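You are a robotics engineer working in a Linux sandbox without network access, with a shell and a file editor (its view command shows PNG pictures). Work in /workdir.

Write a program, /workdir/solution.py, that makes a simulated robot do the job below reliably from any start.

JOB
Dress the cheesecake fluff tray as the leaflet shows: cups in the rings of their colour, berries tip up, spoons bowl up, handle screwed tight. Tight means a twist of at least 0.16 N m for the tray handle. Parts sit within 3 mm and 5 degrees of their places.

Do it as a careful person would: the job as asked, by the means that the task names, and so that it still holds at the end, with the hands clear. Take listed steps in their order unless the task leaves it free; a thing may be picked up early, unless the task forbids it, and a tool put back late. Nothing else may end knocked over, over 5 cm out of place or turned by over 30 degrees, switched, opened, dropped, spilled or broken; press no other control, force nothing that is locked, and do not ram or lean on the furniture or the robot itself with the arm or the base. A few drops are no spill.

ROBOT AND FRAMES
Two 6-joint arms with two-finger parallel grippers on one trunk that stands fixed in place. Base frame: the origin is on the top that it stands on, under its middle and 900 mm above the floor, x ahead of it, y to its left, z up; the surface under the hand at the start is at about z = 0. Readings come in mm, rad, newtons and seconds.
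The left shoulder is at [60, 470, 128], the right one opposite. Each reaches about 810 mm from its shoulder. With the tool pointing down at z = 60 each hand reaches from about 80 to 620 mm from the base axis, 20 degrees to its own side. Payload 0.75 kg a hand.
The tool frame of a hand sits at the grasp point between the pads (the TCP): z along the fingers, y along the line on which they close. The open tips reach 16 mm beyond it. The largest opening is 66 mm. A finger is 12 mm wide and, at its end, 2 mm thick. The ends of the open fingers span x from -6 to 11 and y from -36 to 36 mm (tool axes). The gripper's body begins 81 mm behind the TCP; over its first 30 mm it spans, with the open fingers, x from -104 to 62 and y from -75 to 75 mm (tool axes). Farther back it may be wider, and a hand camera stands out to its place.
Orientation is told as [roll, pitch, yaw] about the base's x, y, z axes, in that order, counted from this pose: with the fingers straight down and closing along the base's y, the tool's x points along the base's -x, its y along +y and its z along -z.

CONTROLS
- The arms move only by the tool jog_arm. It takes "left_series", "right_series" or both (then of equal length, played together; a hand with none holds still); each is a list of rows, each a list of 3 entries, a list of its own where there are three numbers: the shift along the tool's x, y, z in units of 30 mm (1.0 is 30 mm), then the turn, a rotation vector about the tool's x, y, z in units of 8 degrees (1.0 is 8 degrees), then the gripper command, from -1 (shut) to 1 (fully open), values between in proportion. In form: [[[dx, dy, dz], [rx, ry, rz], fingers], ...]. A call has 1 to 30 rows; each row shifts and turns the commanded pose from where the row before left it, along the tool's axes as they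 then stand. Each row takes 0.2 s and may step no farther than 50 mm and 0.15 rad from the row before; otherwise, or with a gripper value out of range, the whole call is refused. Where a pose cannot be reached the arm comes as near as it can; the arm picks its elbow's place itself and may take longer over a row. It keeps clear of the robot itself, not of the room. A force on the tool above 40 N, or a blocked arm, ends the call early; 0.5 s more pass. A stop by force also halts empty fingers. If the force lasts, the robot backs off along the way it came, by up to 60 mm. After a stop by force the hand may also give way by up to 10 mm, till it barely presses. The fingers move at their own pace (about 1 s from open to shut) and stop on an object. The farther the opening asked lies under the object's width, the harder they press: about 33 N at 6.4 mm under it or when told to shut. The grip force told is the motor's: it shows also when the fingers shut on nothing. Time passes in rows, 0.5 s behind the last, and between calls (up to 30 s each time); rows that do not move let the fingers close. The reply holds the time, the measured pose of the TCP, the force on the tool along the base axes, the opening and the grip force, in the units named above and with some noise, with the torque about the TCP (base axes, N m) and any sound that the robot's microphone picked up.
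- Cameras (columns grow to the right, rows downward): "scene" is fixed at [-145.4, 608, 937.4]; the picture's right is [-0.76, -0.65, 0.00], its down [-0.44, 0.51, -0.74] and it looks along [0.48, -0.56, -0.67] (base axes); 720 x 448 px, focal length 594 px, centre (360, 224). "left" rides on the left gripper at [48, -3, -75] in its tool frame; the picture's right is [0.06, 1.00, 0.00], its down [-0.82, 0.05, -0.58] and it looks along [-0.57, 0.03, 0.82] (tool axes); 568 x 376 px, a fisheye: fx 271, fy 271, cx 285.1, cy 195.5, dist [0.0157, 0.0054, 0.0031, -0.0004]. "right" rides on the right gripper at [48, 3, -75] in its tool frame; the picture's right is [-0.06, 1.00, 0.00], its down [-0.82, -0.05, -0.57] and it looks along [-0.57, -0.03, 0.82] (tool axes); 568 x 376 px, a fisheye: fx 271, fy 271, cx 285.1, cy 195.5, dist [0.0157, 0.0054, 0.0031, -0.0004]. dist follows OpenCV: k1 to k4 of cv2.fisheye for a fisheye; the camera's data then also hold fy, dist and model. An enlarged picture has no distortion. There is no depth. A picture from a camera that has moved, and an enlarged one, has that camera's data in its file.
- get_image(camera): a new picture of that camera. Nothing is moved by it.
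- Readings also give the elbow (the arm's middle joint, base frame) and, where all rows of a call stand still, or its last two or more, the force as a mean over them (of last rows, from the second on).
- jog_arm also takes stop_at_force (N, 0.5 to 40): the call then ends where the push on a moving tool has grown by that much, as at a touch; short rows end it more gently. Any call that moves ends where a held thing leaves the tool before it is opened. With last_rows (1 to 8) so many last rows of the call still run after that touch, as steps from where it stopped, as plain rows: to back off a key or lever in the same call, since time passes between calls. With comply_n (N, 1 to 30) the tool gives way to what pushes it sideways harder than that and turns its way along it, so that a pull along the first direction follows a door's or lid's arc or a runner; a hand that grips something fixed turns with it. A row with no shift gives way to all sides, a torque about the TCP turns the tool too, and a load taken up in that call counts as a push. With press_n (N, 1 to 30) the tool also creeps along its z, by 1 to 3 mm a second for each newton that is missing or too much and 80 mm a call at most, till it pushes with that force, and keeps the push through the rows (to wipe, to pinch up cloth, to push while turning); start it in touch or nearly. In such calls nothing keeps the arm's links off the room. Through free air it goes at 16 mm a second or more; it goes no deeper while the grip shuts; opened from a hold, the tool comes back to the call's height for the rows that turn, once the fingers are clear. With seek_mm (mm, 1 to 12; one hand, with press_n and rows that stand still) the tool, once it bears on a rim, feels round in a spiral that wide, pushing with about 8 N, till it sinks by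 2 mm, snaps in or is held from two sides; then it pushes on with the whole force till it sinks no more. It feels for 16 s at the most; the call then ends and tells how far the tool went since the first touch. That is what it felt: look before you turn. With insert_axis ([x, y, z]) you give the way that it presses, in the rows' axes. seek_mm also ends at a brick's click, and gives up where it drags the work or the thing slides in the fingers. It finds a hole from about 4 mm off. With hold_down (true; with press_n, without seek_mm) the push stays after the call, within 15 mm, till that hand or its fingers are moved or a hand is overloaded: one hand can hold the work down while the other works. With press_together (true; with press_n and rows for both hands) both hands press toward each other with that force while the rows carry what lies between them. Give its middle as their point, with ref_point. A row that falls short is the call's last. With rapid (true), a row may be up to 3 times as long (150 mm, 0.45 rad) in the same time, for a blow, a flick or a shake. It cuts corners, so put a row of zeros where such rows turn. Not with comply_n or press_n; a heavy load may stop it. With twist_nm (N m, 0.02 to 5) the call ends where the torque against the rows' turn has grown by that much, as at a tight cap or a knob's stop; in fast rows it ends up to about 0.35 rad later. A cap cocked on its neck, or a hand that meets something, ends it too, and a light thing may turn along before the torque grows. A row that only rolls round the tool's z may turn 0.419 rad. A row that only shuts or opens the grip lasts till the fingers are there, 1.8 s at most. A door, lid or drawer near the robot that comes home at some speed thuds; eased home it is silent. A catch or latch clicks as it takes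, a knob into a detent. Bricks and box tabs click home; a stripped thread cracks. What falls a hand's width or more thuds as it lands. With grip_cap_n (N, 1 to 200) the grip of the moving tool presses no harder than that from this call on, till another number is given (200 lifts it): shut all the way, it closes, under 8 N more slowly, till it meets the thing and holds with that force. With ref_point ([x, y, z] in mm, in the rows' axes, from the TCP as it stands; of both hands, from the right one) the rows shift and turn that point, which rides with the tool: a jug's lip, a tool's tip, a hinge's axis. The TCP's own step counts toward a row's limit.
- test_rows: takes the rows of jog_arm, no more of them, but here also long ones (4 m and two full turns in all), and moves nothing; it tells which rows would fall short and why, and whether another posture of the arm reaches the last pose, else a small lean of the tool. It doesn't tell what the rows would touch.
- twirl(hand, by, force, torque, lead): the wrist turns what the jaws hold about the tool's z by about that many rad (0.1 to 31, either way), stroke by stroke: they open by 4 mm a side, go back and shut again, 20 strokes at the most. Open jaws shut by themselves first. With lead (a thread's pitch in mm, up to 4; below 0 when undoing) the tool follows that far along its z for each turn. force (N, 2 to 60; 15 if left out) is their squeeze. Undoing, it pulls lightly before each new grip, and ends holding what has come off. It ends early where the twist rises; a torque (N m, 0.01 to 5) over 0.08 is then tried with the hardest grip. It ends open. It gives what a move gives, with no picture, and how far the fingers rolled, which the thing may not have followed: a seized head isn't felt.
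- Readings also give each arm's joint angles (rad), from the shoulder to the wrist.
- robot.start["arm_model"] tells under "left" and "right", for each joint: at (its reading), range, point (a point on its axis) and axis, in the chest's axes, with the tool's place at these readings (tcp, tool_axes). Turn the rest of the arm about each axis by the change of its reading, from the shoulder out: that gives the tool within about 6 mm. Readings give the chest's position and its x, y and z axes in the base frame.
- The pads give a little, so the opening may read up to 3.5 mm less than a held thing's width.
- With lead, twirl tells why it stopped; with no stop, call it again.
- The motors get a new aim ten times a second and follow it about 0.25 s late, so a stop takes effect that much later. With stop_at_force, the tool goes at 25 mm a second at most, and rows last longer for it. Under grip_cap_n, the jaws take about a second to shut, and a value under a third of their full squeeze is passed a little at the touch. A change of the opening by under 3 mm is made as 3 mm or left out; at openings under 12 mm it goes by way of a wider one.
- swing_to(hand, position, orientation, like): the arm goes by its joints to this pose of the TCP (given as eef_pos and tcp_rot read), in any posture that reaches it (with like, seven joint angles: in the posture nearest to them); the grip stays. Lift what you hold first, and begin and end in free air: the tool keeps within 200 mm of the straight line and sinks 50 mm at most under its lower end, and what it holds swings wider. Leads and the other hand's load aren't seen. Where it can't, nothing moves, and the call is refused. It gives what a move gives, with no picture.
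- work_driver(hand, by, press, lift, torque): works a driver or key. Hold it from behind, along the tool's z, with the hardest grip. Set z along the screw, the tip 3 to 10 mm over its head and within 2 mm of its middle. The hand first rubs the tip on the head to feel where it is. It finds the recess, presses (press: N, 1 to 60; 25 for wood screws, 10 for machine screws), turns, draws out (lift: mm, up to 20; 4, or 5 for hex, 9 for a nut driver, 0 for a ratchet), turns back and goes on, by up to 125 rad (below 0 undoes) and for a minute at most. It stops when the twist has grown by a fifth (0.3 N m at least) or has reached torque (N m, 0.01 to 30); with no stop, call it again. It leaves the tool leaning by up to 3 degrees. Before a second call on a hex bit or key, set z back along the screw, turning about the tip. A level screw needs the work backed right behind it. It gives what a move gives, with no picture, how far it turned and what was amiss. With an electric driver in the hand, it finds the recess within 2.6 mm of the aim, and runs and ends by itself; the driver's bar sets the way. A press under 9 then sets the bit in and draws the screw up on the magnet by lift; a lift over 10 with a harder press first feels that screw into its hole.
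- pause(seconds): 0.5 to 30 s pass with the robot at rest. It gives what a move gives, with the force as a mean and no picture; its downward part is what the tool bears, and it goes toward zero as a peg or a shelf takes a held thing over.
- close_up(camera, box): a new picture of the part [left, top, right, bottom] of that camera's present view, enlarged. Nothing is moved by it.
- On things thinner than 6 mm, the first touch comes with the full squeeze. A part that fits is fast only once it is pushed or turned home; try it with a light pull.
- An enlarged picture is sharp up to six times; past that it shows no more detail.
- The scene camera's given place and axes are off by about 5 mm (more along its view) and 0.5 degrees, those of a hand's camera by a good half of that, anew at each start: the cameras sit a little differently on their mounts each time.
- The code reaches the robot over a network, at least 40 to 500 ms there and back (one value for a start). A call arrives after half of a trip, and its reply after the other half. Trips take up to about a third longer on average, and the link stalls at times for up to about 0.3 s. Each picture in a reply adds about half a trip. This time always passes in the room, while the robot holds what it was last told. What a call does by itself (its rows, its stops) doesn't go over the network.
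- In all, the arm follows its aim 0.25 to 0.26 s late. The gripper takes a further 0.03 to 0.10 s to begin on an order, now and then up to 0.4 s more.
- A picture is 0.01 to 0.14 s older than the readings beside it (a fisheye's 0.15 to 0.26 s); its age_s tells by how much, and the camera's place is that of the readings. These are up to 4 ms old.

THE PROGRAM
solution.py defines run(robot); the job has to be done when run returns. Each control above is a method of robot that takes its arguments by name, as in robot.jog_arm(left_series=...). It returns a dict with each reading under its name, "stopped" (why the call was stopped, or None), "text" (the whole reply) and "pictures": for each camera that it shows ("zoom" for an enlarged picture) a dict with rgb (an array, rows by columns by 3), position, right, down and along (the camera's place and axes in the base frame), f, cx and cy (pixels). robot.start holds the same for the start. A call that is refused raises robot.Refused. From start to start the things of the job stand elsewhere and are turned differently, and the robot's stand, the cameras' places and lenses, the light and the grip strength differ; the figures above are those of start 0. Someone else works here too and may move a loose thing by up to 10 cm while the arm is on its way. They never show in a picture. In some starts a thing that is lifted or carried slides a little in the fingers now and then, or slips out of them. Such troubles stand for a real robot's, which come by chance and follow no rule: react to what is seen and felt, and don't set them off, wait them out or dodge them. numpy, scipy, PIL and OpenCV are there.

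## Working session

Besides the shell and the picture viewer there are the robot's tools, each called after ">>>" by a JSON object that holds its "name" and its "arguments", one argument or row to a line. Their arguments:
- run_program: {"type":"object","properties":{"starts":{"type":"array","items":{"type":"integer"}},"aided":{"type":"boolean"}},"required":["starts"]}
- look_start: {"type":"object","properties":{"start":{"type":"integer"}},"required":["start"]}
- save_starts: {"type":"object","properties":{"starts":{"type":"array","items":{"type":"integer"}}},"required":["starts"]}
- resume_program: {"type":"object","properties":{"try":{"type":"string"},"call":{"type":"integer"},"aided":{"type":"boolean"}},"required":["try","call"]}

Start 0 reads:
time: 0.0
left_eef_pos: [300.5, 470.3, 325.7]
left_tcp_rot: [-0.002, 0.009, -0.002]
left_contact_force: [0.0, -0.4, 0.1]
left_wrist_torque: [0.0, -0.04, 0.0]
left_width: 65.9
left_grip_force: 0.0
left_joint angles: [-0.002, -0.335, 0.0, 1.587, 0.002, 1.901, -0.003]
left_elbow: [16.9, 470.0, 431.2]
right_eef_pos: [278.5, -220.1, 317.5]
right_tcp_rot: [-0.005, 0.006, 0.0]
right_contact_force: [0.5, 0.1, 1.1]
right_wrist_torque: [0.03, 0.02, 0.0]
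right_width: 65.9
right_grip_force: 0.0
right_joint angles: [0.852, -0.044, 0.0, 1.321, 0.002, 1.873, 0.852]
right_elbow: [91.0, -435.0, 429.9]
chest position: [-0.0, -0.1, 128.0]
chest axes: [[1.0, -0.0002, 0.0], [0.0002, 1.0, 0.0], [0.0, 0.0, 1.0]]
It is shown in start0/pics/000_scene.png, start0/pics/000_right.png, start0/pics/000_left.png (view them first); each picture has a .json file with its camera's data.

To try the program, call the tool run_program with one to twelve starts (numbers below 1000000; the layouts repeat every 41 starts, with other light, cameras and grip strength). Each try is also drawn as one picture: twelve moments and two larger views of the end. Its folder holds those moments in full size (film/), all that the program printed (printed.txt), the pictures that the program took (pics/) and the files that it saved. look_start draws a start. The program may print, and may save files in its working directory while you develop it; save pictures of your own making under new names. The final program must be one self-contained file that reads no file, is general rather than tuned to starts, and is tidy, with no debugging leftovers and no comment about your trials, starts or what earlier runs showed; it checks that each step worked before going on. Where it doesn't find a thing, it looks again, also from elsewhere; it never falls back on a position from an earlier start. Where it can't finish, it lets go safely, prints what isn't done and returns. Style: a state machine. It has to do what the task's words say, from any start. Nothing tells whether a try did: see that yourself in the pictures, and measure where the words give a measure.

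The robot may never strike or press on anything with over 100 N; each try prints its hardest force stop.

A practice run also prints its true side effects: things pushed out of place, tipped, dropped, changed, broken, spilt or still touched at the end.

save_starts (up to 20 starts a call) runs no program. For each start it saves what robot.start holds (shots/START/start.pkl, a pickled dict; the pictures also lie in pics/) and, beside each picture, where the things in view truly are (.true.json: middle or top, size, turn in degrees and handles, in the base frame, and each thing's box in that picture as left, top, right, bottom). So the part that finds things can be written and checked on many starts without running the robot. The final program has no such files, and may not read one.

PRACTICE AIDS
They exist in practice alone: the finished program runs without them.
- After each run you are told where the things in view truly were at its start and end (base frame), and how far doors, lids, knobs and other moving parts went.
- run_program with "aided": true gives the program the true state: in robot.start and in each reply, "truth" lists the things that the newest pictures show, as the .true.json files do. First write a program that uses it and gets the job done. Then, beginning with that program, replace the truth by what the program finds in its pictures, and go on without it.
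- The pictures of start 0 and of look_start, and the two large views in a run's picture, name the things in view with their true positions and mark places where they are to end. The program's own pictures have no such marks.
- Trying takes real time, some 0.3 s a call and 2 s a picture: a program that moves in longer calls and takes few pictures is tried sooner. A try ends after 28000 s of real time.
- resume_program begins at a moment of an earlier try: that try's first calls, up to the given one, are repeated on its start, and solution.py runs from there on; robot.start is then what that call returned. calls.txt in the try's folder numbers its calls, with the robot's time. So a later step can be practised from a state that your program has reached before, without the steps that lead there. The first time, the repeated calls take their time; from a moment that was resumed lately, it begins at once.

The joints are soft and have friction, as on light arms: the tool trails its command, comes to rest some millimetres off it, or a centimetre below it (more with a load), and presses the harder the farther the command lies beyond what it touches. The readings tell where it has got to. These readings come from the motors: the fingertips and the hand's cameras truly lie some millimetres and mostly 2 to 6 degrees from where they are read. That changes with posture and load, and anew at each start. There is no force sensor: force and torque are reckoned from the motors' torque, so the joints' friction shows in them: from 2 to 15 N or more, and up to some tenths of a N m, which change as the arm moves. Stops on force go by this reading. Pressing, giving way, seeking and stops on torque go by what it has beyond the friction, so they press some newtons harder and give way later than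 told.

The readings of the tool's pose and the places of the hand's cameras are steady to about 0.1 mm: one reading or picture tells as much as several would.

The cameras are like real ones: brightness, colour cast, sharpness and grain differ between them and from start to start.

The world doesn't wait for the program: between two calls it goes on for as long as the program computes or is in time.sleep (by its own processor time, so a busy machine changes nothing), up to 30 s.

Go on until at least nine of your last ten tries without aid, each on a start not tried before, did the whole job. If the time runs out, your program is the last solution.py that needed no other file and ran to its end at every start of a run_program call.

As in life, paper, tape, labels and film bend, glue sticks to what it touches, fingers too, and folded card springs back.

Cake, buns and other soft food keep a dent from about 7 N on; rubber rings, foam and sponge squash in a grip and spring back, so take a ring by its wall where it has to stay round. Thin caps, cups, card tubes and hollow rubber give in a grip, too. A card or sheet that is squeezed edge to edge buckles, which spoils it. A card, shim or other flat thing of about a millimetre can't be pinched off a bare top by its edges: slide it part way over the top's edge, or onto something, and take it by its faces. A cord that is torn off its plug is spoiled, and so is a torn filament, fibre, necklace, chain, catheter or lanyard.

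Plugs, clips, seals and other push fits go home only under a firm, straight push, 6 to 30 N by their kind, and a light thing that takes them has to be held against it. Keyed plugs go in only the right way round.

```bash
cd /workdir; ls -laR . | head -50; cat start0/pics/*.json; nproc; free -g; python3 -V
```

```text
.:
total 16
drwxr-xr-x  4 agent agent 4096 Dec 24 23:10 .
drwxr-xr-x 22 root  root  4096 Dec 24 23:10 ..
drwxr-xr-x  2 agent agent 4096 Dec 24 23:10 pics
drwxr-xr-x  3 agent agent 4096 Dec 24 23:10 start0

./pics:
total 8
drwxr-xr-x 2 agent agent 4096 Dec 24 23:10 .
drwxr-xr-x 4 agent agent 4096 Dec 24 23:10 ..

./start0:
total 12
drwxr-xr-x 3 agent agent 4096 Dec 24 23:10 .
drwxr-xr-x 4 agent agent 4096 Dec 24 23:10 ..
drwxr-xr-x 2 agent agent 4096 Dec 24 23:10 pics

./start0/pics:
total 1284
drwxr-xr-x 2 agent agent   4096 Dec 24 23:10 .
drwxr-xr-x 3 agent agent   4096 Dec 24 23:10 ..
-rw-r--r-- 1 agent agent    271 Jan  1  1970 000_left.json
-rw-r--r-- 1 agent agent 358811 Jan  1  1970 000_left.png
-rw-r--r-- 1 agent agent    271 Jan  1  1970 000_right.json
-rw-r--r-- 1 agent agent 362107 Jan  1  1970 000_right.png
-rw-r--r-- 1 agent agent    197 Jan  1  1970 000_scene.json
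-rw-r--r-- 1 agent agent 568032 Jan  1  1970 000_scene.png
{"position": [253.4, 467.4, 401.3], "right": [-0.0589, 0.9983, -0.0009], "down": [0.8219, 0.049, 0.5674], "along": [0.5665, 0.0327, -0.8234], "f": 271.0, "cx": 285.1, "cy": 195.5, "fy": 271.0, "dist": [0.0157, 0.0054, 0.0031, -0.0004], "model": "fisheye", "age_s": 0.164}{"position": [230.5, -217.1, 392.8], "right": [0.0593, 0.9982, -0.0065], "down": [0.8204, -0.045, 0.57], "along": [0.5687, -0.0391, -0.8216], "f": 271.0, "cx": 285.1, "cy": 195.5, "fy": 271.0, "dist": [0.0157, 0.0054, 0.0031, -0.0004], "model": "fisheye", "age_s": 0.193}{"position": [-145.4, 608.0, 937.4], "right": [-0.7591, -0.6509, 0.0], "down": [-0.4388, 0.5117, -0.7387], "along": [0.4808, -0.5607, -0.6741], "f": 594.0, "cx": 360.0, "cy": 224.0, "age_s": 0.087}2
               total        used        free      shared  buff/cache   available
Mem:               3           0           3           0           0           3
Swap:              0           0           0
Python 3.13.15
```

View /workdir/start0/pics/000_scene.png

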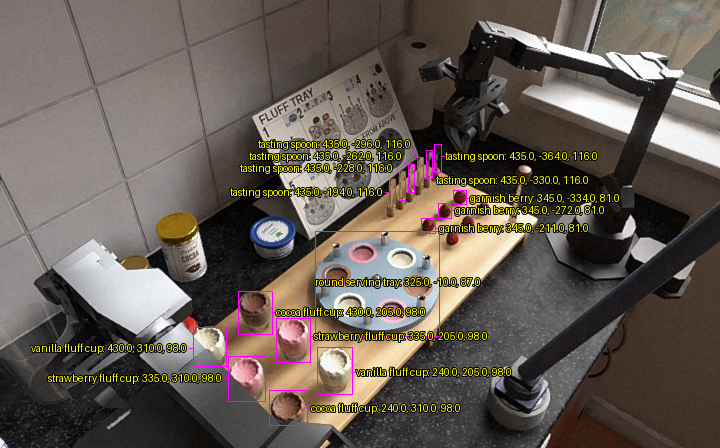

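View /workdir/start0/pics/000_right.png

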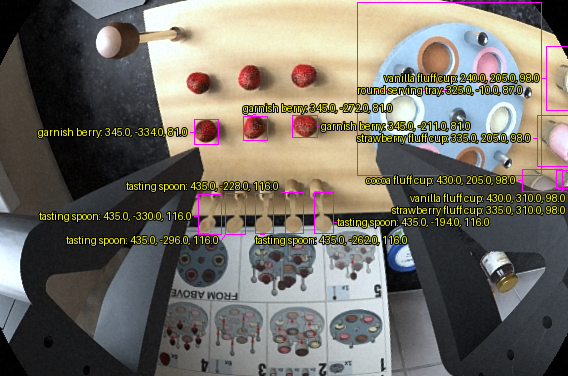

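View /workdir/start0/pics/000_left.png

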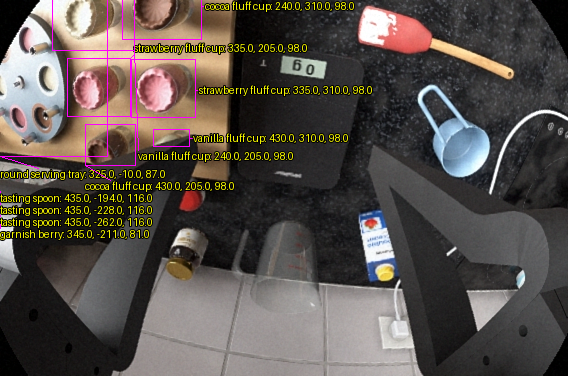

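>>> {"name": "save_starts", "arguments": {
  "starts": [0,1,2,3,4,5,6,7,8,9,10,11,12,13,14,15,16,17,18,19]
}}

```text
shots/0: start.pkl, pics/000_scene.true.json, pics/000_right.true.json, pics/000_left.true.json
shots/1: start.pkl, pics/000_scene.true.json, pics/000_right.true.json, pics/000_left.true.json
shots/2: start.pkl, pics/000_scene.true.json, pics/000_right.true.json, pics/000_left.true.json
shots/3: start.pkl, pics/000_scene.true.json, pics/000_right.true.json, pics/000_left.true.json
shots/4: start.pkl, pics/000_scene.true.json, pics/000_right.true.json, pics/000_left.true.json
shots/5: start.pkl, pics/000_scene.true.json, pics/000_right.true.json, pics/000_left.true.json
shots/6: start.pkl, pics/000_scene.true.json, pics/000_right.true.json, pics/000_left.true.json
shots/7: start.pkl, pics/000_scene.true.json, pics/000_right.true.json, pics/000_left.true.json
shots/8: start.pkl, pics/000_scene.true.json, pics/000_right.true.json, pics/000_left.true.json
shots/9: start.pkl, pics/000_scene.true.json, pics/000_right.true.json, pics/000_left.true.json
shots/10: start.pkl, pics/000_scene.true.json, pics/000_right.true.json, pics/000_left.true.json
shots/11: start.pkl, pics/000_scene.true.json, pics/000_right.true.json, pics/000_left.true.json
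shots/12: start.pkl, pics/000_scene.true.json, pics/000_right.true.json, pics/000_left.true.json
shots/13: start.pkl, pics/000_scene.true.json, pics/000_right.true.json, pics/000_left.true.json
shots/14: start.pkl, pics/000_scene.true.json, pics/000_right.true.json, pics/000_left.true.json
shots/15: start.pkl, pics/000_scene.true.json, pics/000_right.true.json, pics/000_left.true.json
shots/16: start.pkl, pics/000_scene.true.json, pics/000_right.true.json, pics/000_left.true.json
shots/17: start.pkl, pics/000_scene.true.json, pics/000_right.true.json, pics/000_left.true.json
shots/18: start.pkl, pics/000_scene.true.json, pics/000_right.true.json, pics/000_left.true.json
shots/19: start.pkl, pics/000_scene.true.json, pics/000_right.true.json, pics/000_left.true.json
```

>>> {"name": "look_start", "arguments": {
  "start": 1
}}

```text
time: 0.0
left_eef_pos: [396.6, 470.4, 275.9]
left_tcp_rot: [-0.002, 0.011, -0.002]
left_contact_force: [0.1, 0.2, 0.3]
left_wrist_torque: [-0.03, -0.02, -0.01]
left_width: 65.9
left_grip_force: 0.0
left_joint angles: [-0.002, -0.059, 0.0, 1.48, 0.002, 1.73, -0.003]
left_elbow: [102.0, 470.1, 431.2]
right_eef_pos: [334.3, -251.8, 280.4]
right_tcp_rot: [-0.007, 0.008, 0.002]
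right_contact_force: [-0.4, -0.2, 0.0]
right_wrist_torque: [-0.01, 0.02, -0.01]
right_width: 65.9
right_grip_force: 0.1
right_joint angles: [0.672, -0.007, 0.0, 1.405, 0.0, 1.756, 0.668]
right_elbow: [104.8, -434.1, 428.0]
chest position: [0.2, -0.3, 128.0]
chest axes: [[1.0, -0.0002, 0.0], [0.0002, 1.0, 0.0], [0.0, 0.0, 1.0]]
pictures: runs/002_start1/pics/000_scene.png, runs/002_start1/pics/000_right.png, runs/002_start1/pics/000_left.png
```

```bash
cd /workdir; ls -R shots/0 runs; cat shots/0/pics/000_scene.true.json; echo; cat shots/0/pics/000_right.true.json; python3 -c "
import pickle
s=pickle.load(open('shots/0/start.pkl','rb'))
for k,v in s.items():
    if k=='pictures':
        for c,p in v.items(): print(c,{a:(b if a!='rgb' else b.shape) for a,b in p.items()})
    else: print(k,':',v)
"
```

```text
runs:
002_start1

runs/002_start1:
pics

runs/002_start1/pics:
000_left.json
000_left.png
000_right.json
000_right.png
000_scene.json
000_scene.png

shots/0:
pics
start.pkl

shots/0/pics:
000_left.json
000_left.png
000_left.true.json
000_right.json
000_right.png
000_right.true.json
000_scene.json
000_scene.png
000_scene.true.json
{"time_s": 0.0, "things": [{"name": "round serving tray", "centre": [325.0, -10.0, 87.0], "size": [240.0, 240.0, 46.0], "yaw": -90.0, "tilt": 0, "foot_top_z": [64.0, 110.0], "box": [315, 231, 439, 336]}, {"name": "vanilla fluff cup", "centre": [430.0, 310.0, 98.0], "size": [56.0, 56.0, 67.0], "yaw": -90.0, "tilt": 0, "foot_top_z": [64.0, 131.0], "box": [193, 327, 226, 366]}, {"name": "strawberry fluff cup", "centre": [335.0, 205.0, 98.0], "size": [56.0, 56.0, 67.0], "yaw": -90.0, "tilt": 0, "foot_top_z": [64.0, 131.0], "box": [276, 318, 310, 362]}, {"name": "cocoa fluff cup", "centre": [240.0, 310.0, 98.0], "size": [56.0, 56.0, 67.0], "yaw":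 -90.0, "tilt": 0, "foot_top_z": [64.0, 131.0], "box": [269, 390, 307, 425]}, {"name": "vanilla fluff cup", "centre": [240.0, 205.0, 98.0], "size": [56.0, 56.0, 67.0], "yaw": -90.0, "tilt": 0, "foot_top_z": [64.0, 131.0], "box": [317, 347, 352, 394]}, {"name": "strawberry fluff cup", "centre": [335.0, 310.0, 98.0], "size": [56.0, 56.0, 67.0], "yaw": -90.0, "tilt": 0, "foot_top_z": [64.0, 131.0], "box": [228, 356, 265, 401]}, {"name": "cocoa fluff cup", "centre": [430.0, 205.0, 98.0], "size": [56.0, 56.0, 67.0], "yaw": -90.0, "tilt": 0, "foot_top_z": [64.0, 131.0], "box": [238, 291, 272, 334]}, {"name": "tasting spoon", "centre": [435.0, -194.0, 116.0], "size": [20.0, 4.0, 103.0], "yaw": -90.0, "tilt": 1, "foot_top_z": [64.0, 168.0], "box": [389, 179, 395, 207]}, {"name": "tasting spoon", "centre": [435.0, -228.0, 116.0], "size": [20.0, 4.0, 103.0], "yaw": -90.0, "tilt": 1, "foot_top_z": [64.0, 168.0], "box": [399, 171, 405, 200]}, {"name": "tasting spoon", "centre": [435.0, -262.0, 116.0], "size": [20.0, 4.0, 103.0], "yaw": -90.0, "tilt": 1, "foot_top_z": [64.0, 168.0], "box": [408, 164, 414, 192]}, {"name": "tasting spoon", "centre": [435.0, -296.0, 116.0], "size": [20.0, 4.0, 103.0], "yaw": -90.0, "tilt": 1, "foot_top_z": [64.0, 168.0], "box": [417, 157, 423, 185]}, {"name": "tasting spoon", "centre": [435.0, -330.0, 116.0], "size": [20.0, 4.0, 103.0], "yaw": -90.0, "tilt": 1, "foot_top_z": [64.0, 168.0], "box": [426, 150, 432, 178]}, {"name": "tasting spoon", "centre": [435.0, -364.0, 116.0], "size": [20.0, 4.0, 103.0], "yaw": -90.0, "tilt": 1, "foot_top_z": [64.0, 168.0], "box": [434, 144, 441, 172]}, {"name": "garnish berry", "centre": [345.0, -211.0, 81.0], "size": [30.0, 28.0, 33.0], "yaw": -90.0, "tilt": 0, "foot_top_z": [64.0, 97.0], "box": [421, 218, 435, 233]},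 {"name": "garnish berry", "centre": [345.0, -272.0, 81.0], "size": [30.0, 28.0, 33.0], "yaw": -20.0, "tilt": 0, "foot_top_z": [64.0, 97.0], "box": [438, 203, 451, 218]}, {"name": "garnish berry", "centre": [345.0, -334.0, 81.0], "size": [30.0, 28.0, 33.0], "yaw": 50.0, "tilt": 0, "foot_top_z": [64.0, 97.0], "box": [453, 190, 466, 204]}]}
{"time_s": 0.0, "things": [{"name": "round serving tray", "centre": [325.0, -10.0, 87.0], "size": [240.0, 240.0, 46.0], "yaw": -90.0, "tilt": 0, "foot_top_z": [64.0, 110.0], "box": [357, 2, 541, 175]}, {"name": "vanilla fluff cup", "centre": [430.0, 310.0, 98.0], "size": [56.0, 56.0, 67.0], "yaw": -90.0, "tilt": 0, "foot_top_z": [64.0, 131.0], "box": [556, 170, 592, 188]}, {"name": "strawberry fluff cup", "centre": [335.0, 205.0, 98.0], "size": [56.0, 56.0, 67.0], "yaw": -90.0, "tilt": 0, "foot_top_z": [64.0, 131.0], "box": [537, 115, 587, 166]}, {"name": "cocoa fluff cup", "centre": [240.0, 310.0, 98.0], "size": [56.0, 56.0, 67.0], "yaw": -90.0, "tilt": 0, "foot_top_z": [64.0, 131.0]}, {"name": "vanilla fluff cup", "centre": [240.0, 205.0, 98.0], "size": [56.0, 56.0, 67.0], "yaw": -90.0, "tilt": 0, "foot_top_z": [64.0, 131.0], "box": [546, 46, 596, 110]}, {"name": "strawberry fluff cup", "centre": [335.0, 310.0, 98.0], "size": [56.0, 56.0, 67.0], "yaw": -90.0, "tilt": 0, "foot_top_z": [64.0, 131.0], "box": [576, 123, 602, 167]}, {"name": "cocoa fluff cup", "centre": [430.0, 205.0, 98.0], "size": [56.0, 56.0, 67.0], "yaw": -90.0, "tilt": 0, "foot_top_z": [64.0, 131.0], "box": [522, 169, 562, 191]}, {"name": "tasting spoon", "centre": [435.0, -194.0, 116.0], "size": [20.0, 4.0, 103.0], "yaw": -90.0, "tilt": 1, "foot_top_z": [64.0, 168.0], "box": [314, 192, 333, 233]}, {"name": "tasting spoon", "centre": [435.0, -228.0, 116.0], "size": [20.0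, 4.0, 103.0], "yaw": -90.0, "tilt": 1, "foot_top_z": [64.0, 168.0], "box": [285, 192, 303, 233]}, {"name": "tasting spoon", "centre": [435.0, -262.0, 116.0], "size": [20.0, 4.0, 103.0], "yaw": -90.0, "tilt": 1, "foot_top_z": [64.0, 168.0], "box": [255, 193, 273, 233]}, {"name": "tasting spoon", "centre": [435.0, -296.0, 116.0], "size": [20.0, 4.0, 103.0], "yaw": -90.0, "tilt": 1, "foot_top_z": [64.0, 168.0], "box": [225, 193, 245, 234]}, {"name": "tasting spoon", "centre": [435.0, -330.0, 116.0], "size": [20.0, 4.0, 103.0], "yaw": -90.0, "tilt": 1, "foot_top_z": [64.0, 168.0], "box": [198, 194, 221, 234]}, {"name": "tasting spoon", "centre": [435.0, -364.0, 116.0], "size": [20.0, 4.0, 103.0], "yaw": -90.0, "tilt": 1, "foot_top_z": [64.0, 168.0]}, {"name": "garnish berry", "centre": [345.0, -211.0, 81.0], "size": [30.0, 28.0, 33.0], "yaw": -90.0, "tilt": 0, "foot_top_z": [64.0, 97.0], "box": [292, 115, 317, 137]}, {"name": "garnish berry", "centre": [345.0, -272.0, 81.0], "size": [30.0, 28.0, 33.0], "yaw": -20.0, "tilt": 0, "foot_top_z": [64.0, 97.0], "box": [243, 116, 267, 140]}, {"name": "garnish berry", "centre": [345.0, -334.0, 81.0], "size": [30.0, 28.0, 33.0], "yaw": 50.0, "tilt": 0, "foot_top_z": [64.0, 97.0], "box": [194, 119, 218, 144]}]}stopped : None
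text : time: 0.0
left_eef_pos: [300.5, 470.3, 325.7]
left_tcp_rot: [-0.002, 0.009, -0.002]
left_contact_force: [0.0, -0.4, 0.1]
left_wrist_torque: [0.0, -0.04, 0.0]
left_width: 65.9
left_grip_force: 0.0
left_joint angles: [-0.002, -0.335, 0.0, 1.587, 0.002, 1.901, -0.003]
left_elbow: [16.9, 470.0, 431.2]
right_eef_pos: [278.5, -220.1, 317.5]
right_tcp_rot: [-0.005, 0.006, 0.0]
right_contact_force: [0.5, 0.1, 1.1]
right_wrist_torque: [0.03, 0.02, 0.0]
right_width: 65.9
right_grip_force: 0.0
right_joint angles: [0.852, -0.044, 0.0, 1.321, 0.002, 1.873, 0.852]
right_elbow: [91.0, -435.0, 429.9]
chest position: [-0.0, -0.1, 128.0]
chest axes: [[1.0, -0.0002, 0.0], [0.0002, 1.0, 0.0], [0.0, 0.0, 1.0]]
time : 0.0
left_eef_pos : [300.5, 470.3, 325.7]
left_tcp_rot : [-0.002, 0.009, -0.002]
left_contact_force : [0.0, -0.4, 0.1]
left_wrist_torque : [0.0, -0.04, 0.0]
left_width : 65.9
left_grip_force : 0.0
left_joint angles : [-0.002, -0.335, 0.0, 1.587, 0.002, 1.901, -0.003]
left_elbow : [16.9, 470.0, 431.2]
right_eef_pos : [278.5, -220.1, 317.5]
right_tcp_rot : [-0.005, 0.006, 0.0]
right_contact_force : [0.5, 0.1, 1.1]
right_wrist_torque : [0.03, 0.02, 0.0]
right_width : 65.9
right_grip_force : 0.0
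right_joint angles : [0.852, -0.044, 0.0, 1.321, 0.002, 1.873, 0.852]
right_elbow : [91.0, -435.0, 429.9]
chest position : [-0.0, -0.1, 128.0]
chest axes : [[1.0, -0.0002, 0.0], [0.0002, 1.0, 0.0], [0.0, 0.0, 1.0]]
scene {'position': array([-145.4,  608. ,  937.4]), 'right': array([-0.7591, -0.6509,  0.    ]), 'down': array([-0.4388,  0.5117, -0.7387]), 'along': array([ 0.4808, -0.5607, -0.6741]), 'f': 594.0, 'cx': 360.0, 'cy': 224.0, 'age_s': 0.087, 'rgb': (448, 720, 3)}
right {'position': array([ 230.5, -217.1,  392.8]), 'right': array([ 0.0593,  0.9982, -0.0065]), 'down': array([ 0.8204, -0.045 ,  0.57  ]), 'along': array([ 0.5687, -0.0391, -0.8216]), 'f': 271.0, 'cx': 285.1, 'cy': 195.5, 'fy': 271.0, 'dist': array([ 0.0157,  0.0054,  0.0031, -0.0004]), 'model': 'fisheye', 'age_s': 0.193, 'rgb': (376, 568, 3)}
left {'position': array([253.4, 467.4, 401.3]), 'right': array([-5.890e-02,  9.983e-01, -9.000e-04]), 'down': array([0.8219, 0.049 , 0.5674]), 'along': array([ 0.5665,  0.0327, -0.8234]), 'f': 271.0, 'cx': 285.1, 'cy': 195.5, 'fy': 271.0, 'dist': array([ 0.0157,  0.0054,  0.0031, -0.0004]), 'model': 'fisheye', 'age_s': 0.164, 'rgb': (376, 568, 3)}
arm_model : {'left': {'at': [-0.00227, -0.3358, 0.0, 1.58581, 0.00175, 1.90031, -0.00367], 'range': [[-3.05433, 3.05433], [-1.81514, 1.22173], [0.0, 0.0], [0.03491, 3.10669], [-3.05433, 3.05433], [-1.8326, 2.19911], [-3.05433, 3.05433]], 'point': [[60.0, 470.0, -48.0], [60.0, 470.0, 0.0], [60.0, 470.0, 0.0], [17.4, 469.9, 302.9], [207.2, 470.3, 366.0], [302.1, 470.5, 397.5], [301.2, 470.4, 292.7]], 'axis': [[0.0, 0.0, -1.0], [-0.0023, 1.0, 0.0], [0.0, 0.0, 0.0], [-0.0023, 1.0, 0.0], [-0.949, -0.0022, -0.3152], [-0.0017, 1.0, -0.0016], [0.0088, 0.0016, 1.0]], 'slides': [False, False, False, False, False, False, False],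 'tcp': [300.4, 470.2, 197.7], 'tool_axes': [[-1.0, 0.0012, 0.008], [0.0012, 1.0, -0.0017], [-0.008, -0.0017, -1.0]]}, 'right': {'at': [0.85224, -0.04311, 0.0, 1.32052, 0.00087, 1.87291, 0.85137], 'range': [[-3.05433, 3.05433], [-1.81514, 1.22173], [0.0, 0.0], [0.03491, 3.10669], [-3.05433, 3.05433], [-1.8326, 2.19911], [-3.05433, 3.05433]], 'point': [[60.0, -470.0, -48.0], [60.0, -470.0, 0.0], [60.0, -470.0, 0.0], [90.7, -434.9, 302.3], [216.7, -290.8, 360.2], [279.7, -218.8, 389.1], [279.1, -219.4, 284.4]], 'axis': [[0.0, 0.0, 1.0], [-0.7527, 0.6584, 0.0], [0.0, 0.0, 0.0], [-0.7527, 0.6584, 0.0], [0.6302, 0.7205, 0.2893], [-0.7529, 0.6582, 0.0009], [-0.0064, -0.006, -1.0]], 'slides': [False, False, False, False, False, False, False], 'tcp': [278.5, -220.0, 189.4], 'tool_axes': [[-1.0, -0.0003, 0.0056], [-0.0003, 1.0, -0.006], [-0.0056, -0.006, -1.0]]}}
```

View /workdir/runs/002_start1/pics/000_scene.png

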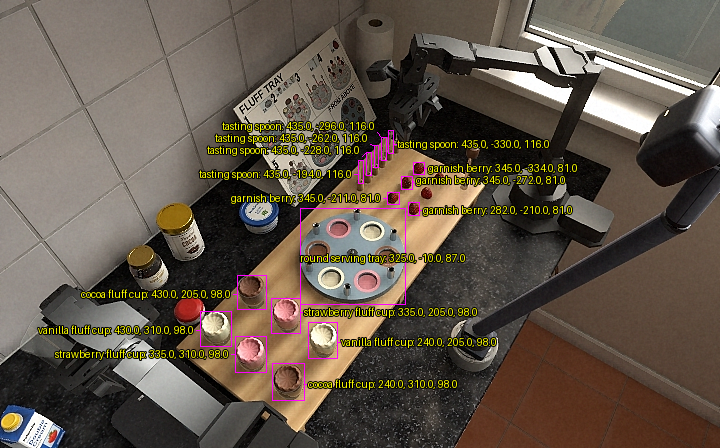

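>>> {"name": "save_starts", "arguments": {
  "starts": [20,21,22,23,24,25,26,27,28,29,30]
}}

```text
shots/20: start.pkl, pics/000_scene.true.json, pics/000_right.true.json, pics/000_left.true.json
shots/21: start.pkl, pics/000_scene.true.json, pics/000_right.true.json, pics/000_left.true.json
shots/22: start.pkl, pics/000_scene.true.json, pics/000_right.true.json, pics/000_left.true.json
shots/23: start.pkl, pics/000_scene.true.json, pics/000_right.true.json, pics/000_left.true.json
shots/24: start.pkl, pics/000_scene.true.json, pics/000_right.true.json, pics/000_left.true.json
shots/25: start.pkl, pics/000_scene.true.json, pics/000_right.true.json, pics/000_left.true.json
shots/26: start.pkl, pics/000_scene.true.json, pics/000_right.true.json, pics/000_left.true.json
shots/27: start.pkl, pics/000_scene.true.json, pics/000_right.true.json, pics/000_left.true.json
shots/28: start.pkl, pics/000_scene.true.json, pics/000_right.true.json, pics/000_left.true.json
shots/29: start.pkl, pics/000_scene.true.json, pics/000_right.true.json, pics/000_left.true.json
shots/30: start.pkl, pics/000_scene.true.json, pics/000_right.true.json, pics/000_left.true.json
```

```bash
cd /workdir; cat > /tmp/a.py <<'E'
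import json,pickle,glob
for s in range(31):
    th={}
    for c in ['scene','left','right']:
        for t in json.load(open(f'shots/{s}/pics/000_{c}.true.json'))['things']:
            th[(t['name'],tuple(t['centre']))]=t
    st=pickle.load(open(f'shots/{s}/start.pkl','rb'))
    print(s,'L',st['left_eef_pos'],'R',st['right_eef_pos'],'cam',st['pictures']['scene']['position'],st['pictures']['scene']['f'],st['pictures']['left']['f'],st['pictures']['right']['f'], st['chest position'])
    by={}
    for (n,c),t in th.items(): by.setdefault(n,[]).append((tuple(int(x) for x in c),int(t['yaw'])))
    if s<6 or 1:
        for n in by: print('    ',n,by[n] if n not in('tasting spoon',) else by[n][:1])
E
python3 /tmp/a.py | head -120
```

```text
0 L [300.5, 470.3, 325.7] R [278.5, -220.1, 317.5] cam [-145.4  608.   937.4] 594.0 271.0 271.0 [-0.0, -0.1, 128.0]
     round serving tray [((325, -10, 87), -90)]
     vanilla fluff cup [((430, 310, 98), -90), ((240, 205, 98), -90)]
     strawberry fluff cup [((335, 205, 98), -90), ((335, 310, 98), -90)]
     cocoa fluff cup [((240, 310, 98), -90), ((430, 205, 98), -90)]
     tasting spoon [((435, -194, 116), -90)]
     garnish berry [((345, -211, 81), -90), ((345, -272, 81), -20), ((345, -334, 81), 50)]
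1 L [396.6, 470.4, 275.9] R [334.3, -251.8, 280.4] cam [ -72.4  521.5 1044.3] 510.6 271.0 271.0 [0.2, -0.3, 128.0]
     round serving tray [((325, -10, 87), -90)]
     vanilla fluff cup [((430, 310, 98), -90), ((240, 205, 98), -90)]
     strawberry fluff cup [((335, 205, 98), -90), ((335, 310, 98), -90)]
     cocoa fluff cup [((240, 310, 98), -90), ((430, 205, 98), -90)]
     tasting spoon [((435, -194, 116), -90)]
     garnish berry [((345, -211, 81), -90), ((345, -272, 81), -20), ((345, -334, 81), 50), ((282, -210, 81), 120)]
2 L [277.9, 85.0, 299.6] R [308.9, -174.3, 305.0] cam [ 126.4 -593.5  968.8] 615.4 271.0 271.0 [0.2, -0.1, 127.9]
     round serving tray [((325, 40, 87), -90)]
     vanilla fluff cup [((430, 360, 98), -90), ((240, 255, 98), -90)]
     strawberry fluff cup [((335, 255, 98), -90), ((335, 360, 98), -90)]
     cocoa fluff cup [((240, 360, 98), -90), ((430, 255, 98), -90)]
     tasting spoon [((435, -144, 116), -90)]
     garnish berry [((345, -161, 81), -90), ((346, -222, 81), -20), ((345, -284, 81), 50)]
3 L [396.8, 469.6, 275.8] R [382.0, -358.1, 280.9] cam [ -82.5  531.6 1024.1] 512.4 271.0 271.0 [0.1, -0.0, 127.9]
     round serving tray [((325, -10, 87), -90)]
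     vanilla fluff cup [((430, 310, 98), -90), ((240, 205, 98), -90)]
     strawberry fluff cup [((335, 205, 98), -90), ((335, 310, 98), -90)]
     cocoa fluff cup [((240, 310, 98), -90), ((430, 205, 98), -90)]
     tasting spoon [((435, -194, 116), -90)]
     garnish berry [((345, -211, 81), -90), ((345, -272, 81), -20), ((345, -334, 81), 50)]
4 L [396.8, 469.5, 276.8] R [317.6, -273.2, 280.6] cam [-316.8  623.6 1313.1] 615.4 271.0 271.0 [0.0, -0.0, 128.0]
     round serving tray [((325, -10, 87), -90)]
     vanilla fluff cup [((430, 310, 98), -90), ((240, 205, 98), -90)]
     strawberry fluff cup [((335, 205, 98), -90), ((335, 310, 98), -90)]
     cocoa fluff cup [((240, 310, 98), -90), ((430, 205, 98), -90)]
     tasting spoon [((435, -194, 116), -90)]
     garnish berry [((345, -210, 81), -90), ((346, -272, 81), -20), ((345, -333, 81), 50)]
5 L [287.0, 43.3, 278.4] R [384.1, -391.3, 281.2] cam [-158.6  705.  1204.7] 615.4 271.0 271.0 [0.1, -0.0, 128.1]
     round serving tray [((325, -10, 87), -90)]
     vanilla fluff cup [((430, 310, 98), -90), ((240, 205, 98), -90)]
     strawberry fluff cup [((335, 205, 98), -90), ((335, 310, 98), -90)]
     cocoa fluff cup [((240, 310, 98), -90), ((430, 205, 98), -90)]
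     tasting spoon [((435, -194, 116), -90)]
     garnish berry [((345, -211, 81), -90), ((345, -272, 81), -20), ((345, -334, 81), 50)]
6 L [396.9, 469.7, 276.3] R [367.0, -297.5, 280.8] cam [-141.3  594.2  963. ] 615.4 271.0 271.0 [-0.1, 0.0, 127.8]
     round serving tray [((325, -10, 87), -90)]
     vanilla fluff cup [((430, 310, 98), -90), ((240, 205, 98), -90)]
     strawberry fluff cup [((335, 205, 98), -90), ((335, 310, 98), -90)]
     cocoa fluff cup [((240, 310, 98), -90), ((430, 205, 98), -90)]
     tasting spoon [((435, -194, 116), -90)]
     garnish berry [((345, -211, 81), -90), ((345, -272, 81), -20), ((345, -334, 81), 50)]
7 L [282.6, 66.8, 279.7] R [316.2, -160.5, 279.8] cam [ -13.3 -670.4  896.7] 615.4 271.0 271.0 [0.0, 0.1, 128.1]
     round serving tray [((325, 40, 87), -90)]
     vanilla fluff cup [((430, 360, 98), -90), ((240, 255, 98), -90)]
     strawberry fluff cup [((335, 255, 98), -90), ((335, 360, 98), -90)]
     cocoa fluff cup [((240, 360, 98), -90), ((430, 255, 98), -90)]
     tasting spoon [((435, -144, 116), -90)]
     garnish berry [((345, -161, 81), -90), ((346, -222, 81), -20), ((345, -284, 81), 50)]
8 L [396.8, 469.6, 277.3] R [329.5, -258.5, 281.1] cam [-205.1  576.5  934.9] 615.4 271.0 271.0 [-0.0, 0.1, 127.9]
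     round serving tray [((325, -10, 87), -90)]
     vanilla fluff cup [((430, 310, 98), -90), ((240, 205, 98), -90)]
     strawberry fluff cup [((335, 205, 98), -90), ((335, 310, 98), -90)]
     cocoa fluff cup [((240, 310, 98), -90), ((430, 205, 98), -90)]
     tasting spoon [((435, -194, 116), -90)]
     garnish berry [((345, -211, 81), -90), ((345, -272, 81), -20), ((345, -334, 81), 50)]
9 L [396.7, 469.7, 277.6] R [295.3, -297.2, 280.8] cam [-542.4 1319.7 1101.6] 615.4 271.0 271.0 [0.1, 0.1, 127.9]
     round serving tray [((325, -10, 87), -90)]
     vanilla fluff cup [((430, 310, 98), -90), ((240, 205, 98), -90)]
     strawberry fluff cup [((335, 205, 98), -90), ((335, 310, 98), -90)]
     cocoa fluff cup [((240, 310, 98), -90), ((430, 205, 98), -90)]
     tasting spoon [((435, -194, 116), -90)]
     garnish berry [((345, -210, 81), -90), ((346, -272, 81), -20), ((345, -333, 81), 50)]
10 L [396.6, 470.8, 275.9] R [329.8, -258.3, 280.4] cam [ -81.3 1106.9  944.9] 615.4 271.0 271.0 [0.0, -0.1, 128.0]
     round serving tray [((325, -10, 87), -90)]
     vanilla fluff cup [((430, 310, 98), -90), ((240, 205, 98), -90)]
     strawberry fluff cup [((335, 205, 98), -90), ((335, 310, 98), -90)]
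     cocoa fluff cup [((240, 310, 98), -90), ((430, 205, 98), -90)]
     tasting spoon [((435, -194, 116), -90)]
     garnish berry [((345, -211, 81), -90), ((345, -272, 81), -20), ((345, -334, 81), 50)]
11 L [278.9, 80.9, 279.4] R [312.2, -167.9, 315.7] cam [ 143.2 -608.5  994.9] 615.4 271.0 271.0 [0.1, 0.1, 128.0]
     round serving tray [((325, 40, 87), -90)]
     vanilla fluff cup [((430, 360, 98), -90), ((240, 255, 98), -90)]
     strawberry fluff cup [((335, 255, 98), -90), ((335, 360, 98), -90)]
     cocoa fluff cup [((240, 360, 98), -90), ((430, 255, 98), -90)]
     tasting spoon [((435, -144, 116), -90)]
     garnish berry [((345, -161, 81), -90), ((346, -222, 81), -20), ((345, -284, 81), 50)]
12 L [287.7, 38.6, 278.6] R [325.8, -263.1, 280.8] cam [ 125.1 -673.9  972.3] 615.4 271.0 271.0 [0.1, 0.0, 128.0]
     round serving tray [((325, -10, 87), -90)]
     vanilla fluff cup [((430, 310, 98), -90), ((240, 205, 98), -90)]
     strawberry fluff cup [((335, 205, 98), -90), ((335, 310, 98), -90)]
     cocoa fluff cup [((240, 310, 98), -90), ((430, 205, 98), -90)]
     tasting spoon [((435, -194, 116), -90)]
     garnish berry [((345, -211, 81), -90), ((345, -272, 81), -20), ((345, -334, 81), 50)]
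13 L [287.3, 44.4, 278.9] R [314.0, -163.9, 279.8] cam [ 44.1 898.6 415.2] 615.4 271.0 271.0 [-0.0, 0.2, 128.0]
     round serving tray [((325, 40, 87), -90)]
     vanilla fluff cup [((430, 360, 98), -90), ((240, 255, 98), -90)]
     strawberry fluff cup [((335, 255, 98), -90), ((335, 360, 98), -90)]
     cocoa fluff cup [((240, 360, 98), -90), ((430, 255, 98), -90)]
     tasting spoon [((435, -144, 116), -90)]
     garnish berry [((345, -161, 81), -90), ((346, -222, 81), -20), ((345, -284, 81), 50)]
14 L [288.4, 35.9, 278.1] R [368.8, -328.9, 281.2] cam [-136.1  407.2  983.3] 538.6 271.0 271.0 [-0.0, -0.1, 127.9]
     round serving tray [((325, -10, 87), -90)]
     vanilla fluff cup [((430, 310, 98), -90), ((240, 205, 98), -90)]
     strawberry fluff cup [((335, 205, 98), -90), ((335, 310, 98), -90)]
     cocoa fluff cup [((240, 310, 98), -90), ((430, 205, 98), -90)]
     tasting spoon [((435, -194, 116), -90)]
     garnish berry [((345, -211, 81), -90), ((345, -272, 81), -20), ((345, -334, 81), 50)]
15 L [287.8, 39.6, 278.1] R [336.6, -248.3, 280.8] cam [  77.7 -596.4  971.9] 615.4 271.0 271.0 [-0.1, 0.0, 128.1]
     round serving tray [((325, -10, 87), -90)]
     vanilla fluff cup [((430, 310, 98), -90), ((240, 205, 98), -90)]
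     strawberry fluff cup [((335, 205, 98), -90), ((335, 310, 98), -90)]
     cocoa fluff cup [((240, 310, 98), -90), ((430, 205, 98), -90)]
     tasting spoon [((435, -194, 116), -90)]
     garnish berry [((345, -211, 81), -90), ((345, -272, 81), -20), ((345, -334, 81), 50)]
16 L [285.8, 51.9, 278.6] R [313.2, -166.4, 279.7] cam [   7.3 1201.7  638.4] 615.4 271.0 271.0 [0.1, -0.1, 127.8]
     round serving tray [((325, 40, 87), -90)]
     vanilla fluff cup [((430, 360, 98), -90), ((240, 255, 98), -90)]
     strawberry fluff cup [((335, 255, 98), -90), ((335, 360, 98), -90)]
     cocoa fluff cup [((240, 360, 98), -90), ((430, 255, 98), -90)]
     tasting spoon [((435, -144, 116), -90)]
     garnish berry [((345, -161, 81), -90), ((346, -222, 81), -20), ((345, -284, 81), 50)]
17 L [285.1, 56.1, 278.5] R [310.0, -281.0, 334.4] cam [ 105.7 -660.9  977.5] 615.4 271.0 271.0 [0.1, -0.0, 128.1]
```

```bash
cd /workdir; python3 /tmp/a.py | tail -n +120 | grep -E "^[0-9]|tray|vanilla" | cut -c1-130; cat > /tmp/m.py <<'E'
import cv2,numpy as np,pickle
for k,rng in enumerate([range(0,12),range(12,24)]):
    ims=[cv2.resize(pickle.load(open(f'shots/{s}/start.pkl','rb'))['pictures']['scene']['rgb'],(540,336),interpolation=cv2.INTER_AREA)[:,:,::-1] for s in rng]
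    cv2.imwrite(f'/tmp/m{k}.png',np.vstack([np.hstack(ims[i*3:i*3+3]) for i in range(4)]))
E
python3 /tmp/m.py
```

```text
17 L [285.1, 56.1, 278.5] R [310.0, -281.0, 334.4] cam [ 105.7 -660.9  977.5] 615.4 271.0 271.0 [0.1, -0.0, 128.1]
     round serving tray [((325, -10, 87), -90)]
     vanilla fluff cup [((430, 310, 98), -90), ((240, 205, 98), -90)]
18 L [397.3, 470.6, 274.4] R [335.8, -249.6, 280.4] cam [-108.3  468.8 1055.1] 519.8 271.0 271.0 [-0.2, 0.1, 128.0]
     round serving tray [((325, -10, 87), -90)]
     vanilla fluff cup [((430, 310, 98), -90), ((240, 205, 98), -90)]
19 L [287.5, 41.1, 278.7] R [301.3, -186.8, 280.7] cam [  47.5  292.7 1101.2] 406.1 271.0 271.0 [0.0, 0.1, 128.0]
     round serving tray [((325, 40, 87), -90)]
     vanilla fluff cup [((430, 360, 98), -90), ((240, 255, 98), -90)]
20 L [288.2, 38.1, 279.4] R [294.3, -297.8, 327.2] cam [  55.4 -655.6  944.2] 615.4 271.0 271.0 [0.0, -0.1, 128.0]
     round serving tray [((325, -10, 87), -90)]
     vanilla fluff cup [((430, 310, 98), -90), ((240, 205, 98), -90)]
21 L [275.6, 90.3, 279.7] R [288.4, -205.4, 280.7] cam [ -12.7 -606.8  966.9] 615.4 271.0 271.0 [-0.0, -0.0, 128.1]
     round serving tray [((325, 40, 87), -90)]
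     vanilla fluff cup [((430, 360, 98), -90), ((240, 255, 98), -90)]
22 L [396.7, 470.7, 276.2] R [348.8, -341.2, 280.8] cam [-211.8  644.4  867.8] 615.4 271.0 271.0 [-0.2, -0.1, 127.7]
     round serving tray [((325, -10, 87), -90)]
     vanilla fluff cup [((430, 310, 98), -90), ((240, 205, 98), -90)]
23 L [396.9, 469.7, 277.2] R [323.7, -266.4, 281.4] cam [-484.2 1100.2  571.7] 615.4 271.0 271.0 [-0.1, -0.0, 128.0]
     round serving tray [((325, -10, 87), -90)]
     vanilla fluff cup [((430, 310, 98), -90), ((240, 205, 98), -90)]
24 L [397.1, 469.5, 275.6] R [331.6, -255.1, 281.0] cam [ 148.5 -670.6 1004.9] 539.6 271.0 271.0 [-0.0, -0.1, 127.9]
     round serving tray [((325, -10, 87), -90)]
     vanilla fluff cup [((430, 310, 98), -90), ((240, 205, 98), -90)]
25 L [288.5, 37.1, 278.4] R [358.7, -349.0, 281.0] cam [  44.7   95.5 1143.2] 433.9 271.0 271.0 [-0.1, 0.1, 128.0]
     round serving tray [((325, -10, 87), -90)]
     vanilla fluff cup [((430, 310, 98), -90), ((240, 205, 98), -90)]
26 L [299.9, 469.9, 323.9] R [316.5, -274.3, 325.9] cam [ -24.9  529.3 1053.8] 550.3 271.0 271.0 [0.0, 0.2, 128.0]
     round serving tray [((325, -10, 87), -90)]
     vanilla fluff cup [((430, 310, 98), -90), ((240, 205, 98), -90)]
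27 L [396.7, 471.0, 275.8] R [288.4, -206.0, 280.7] cam [  24.9 -597.  1035.6] 610.0 271.0 271.0 [-0.1, 0.0, 128.0]
     round serving tray [((325, -10, 87), -90)]
     vanilla fluff cup [((430, 310, 98), -90), ((240, 205, 98), -90)]
28 L [300.9, 469.8, 325.8] R [287.5, -207.9, 319.0] cam [-388.2  985.7  934.5] 615.4 271.0 271.0 [0.2, 0.0, 127.9]
     round serving tray [((325, -10, 87), -90)]
     vanilla fluff cup [((430, 310, 98), -90), ((240, 205, 98), -90)]
29 L [396.7, 469.6, 275.9] R [299.2, -292.9, 280.9] cam [ -15.1  589.5 1017.8] 546.5 271.0 271.0 [0.1, 0.0, 127.9]
     round serving tray [((325, -10, 87), -90)]
     vanilla fluff cup [((430, 310, 98), -90), ((240, 205, 98), -90)]
30 L [286.5, 49.1, 279.1] R [279.6, -218.8, 321.2] cam [  92.5 -700.1  925.2] 603.1 271.0 271.0 [-0.0, -0.0, 128.0]
     round serving tray [((325, -10, 87), -90)]
     vanilla fluff cup [((430, 310, 98), -90), ((240, 205, 98), -90)]
```

View /tmp/m1.png

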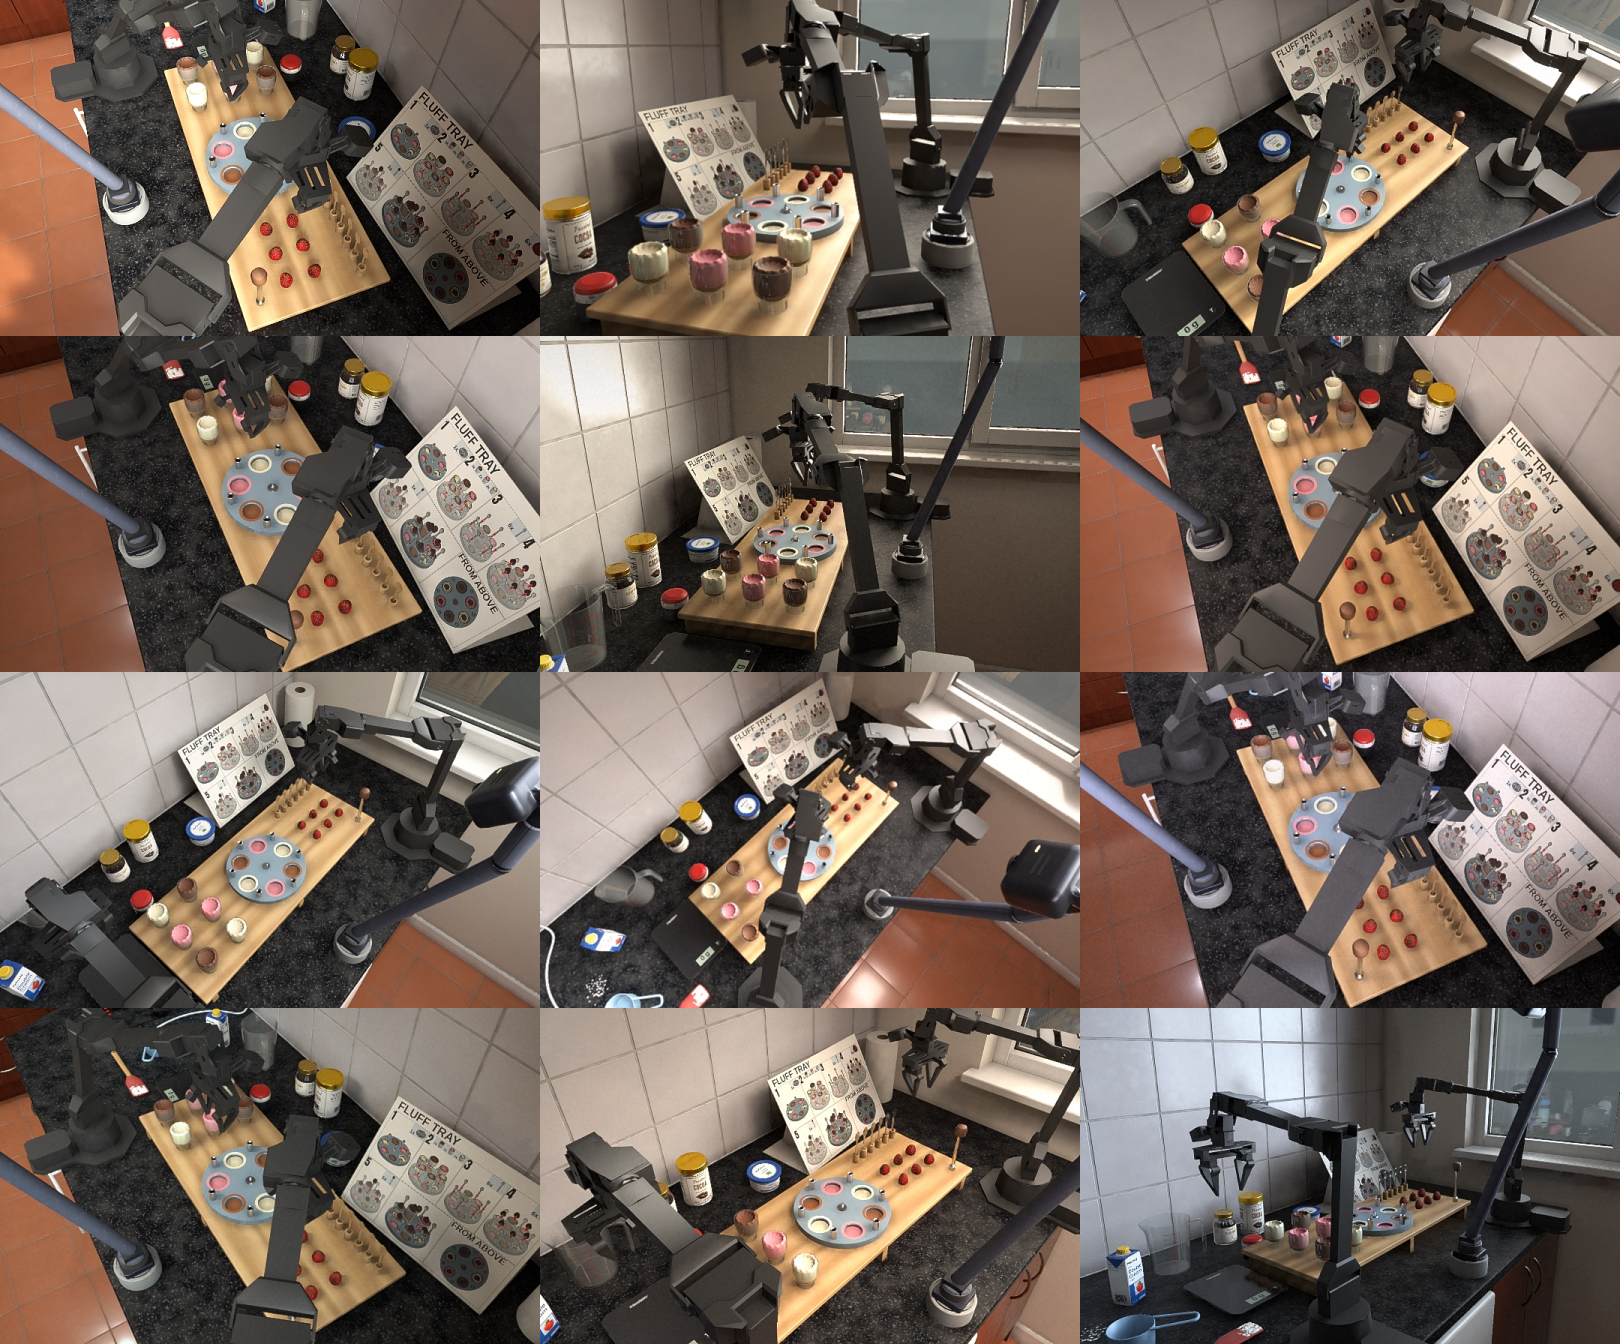

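```bash
cd /workdir; cat > solution.py <<'E'
import numpy as np, json
def run(robot):
    print(json.dumps(robot.start.get('truth'),indent=0)[:200])
    r=robot.close_up(camera='scene',box=[245,40,425,240]); print(r['text']); print({k:v for k,v in r['pictures']['zoom'].items() if k!='rgb'})
    r=robot.close_up(camera='right',box=[160,230,390,376]); print(r['text']); print({k:v for k,v in r['pictures']['zoom'].items() if k!='rgb'})
    r=robot.close_up(camera='scene',box=[300,220,450,340])
    r=robot.close_up(camera='scene',box=[380,140,540,260])
    r=robot.close_up(camera='scene',box=[180,280,370,430])
    r=robot.jog_arm(right_series=[[[0,0,0],[0,-1,0],1]]*3); print(r['text']); print(r.keys(), r['pictures'].keys())
    r=robot.get_image(camera='right');print(r['text'])
    r=robot.jog_arm(right_series=[[[0,0,0],[0,1,0],1]]*6); print(r['text'])
    r=robot.get_image(camera='right')
E
```

```text
(no output)
```

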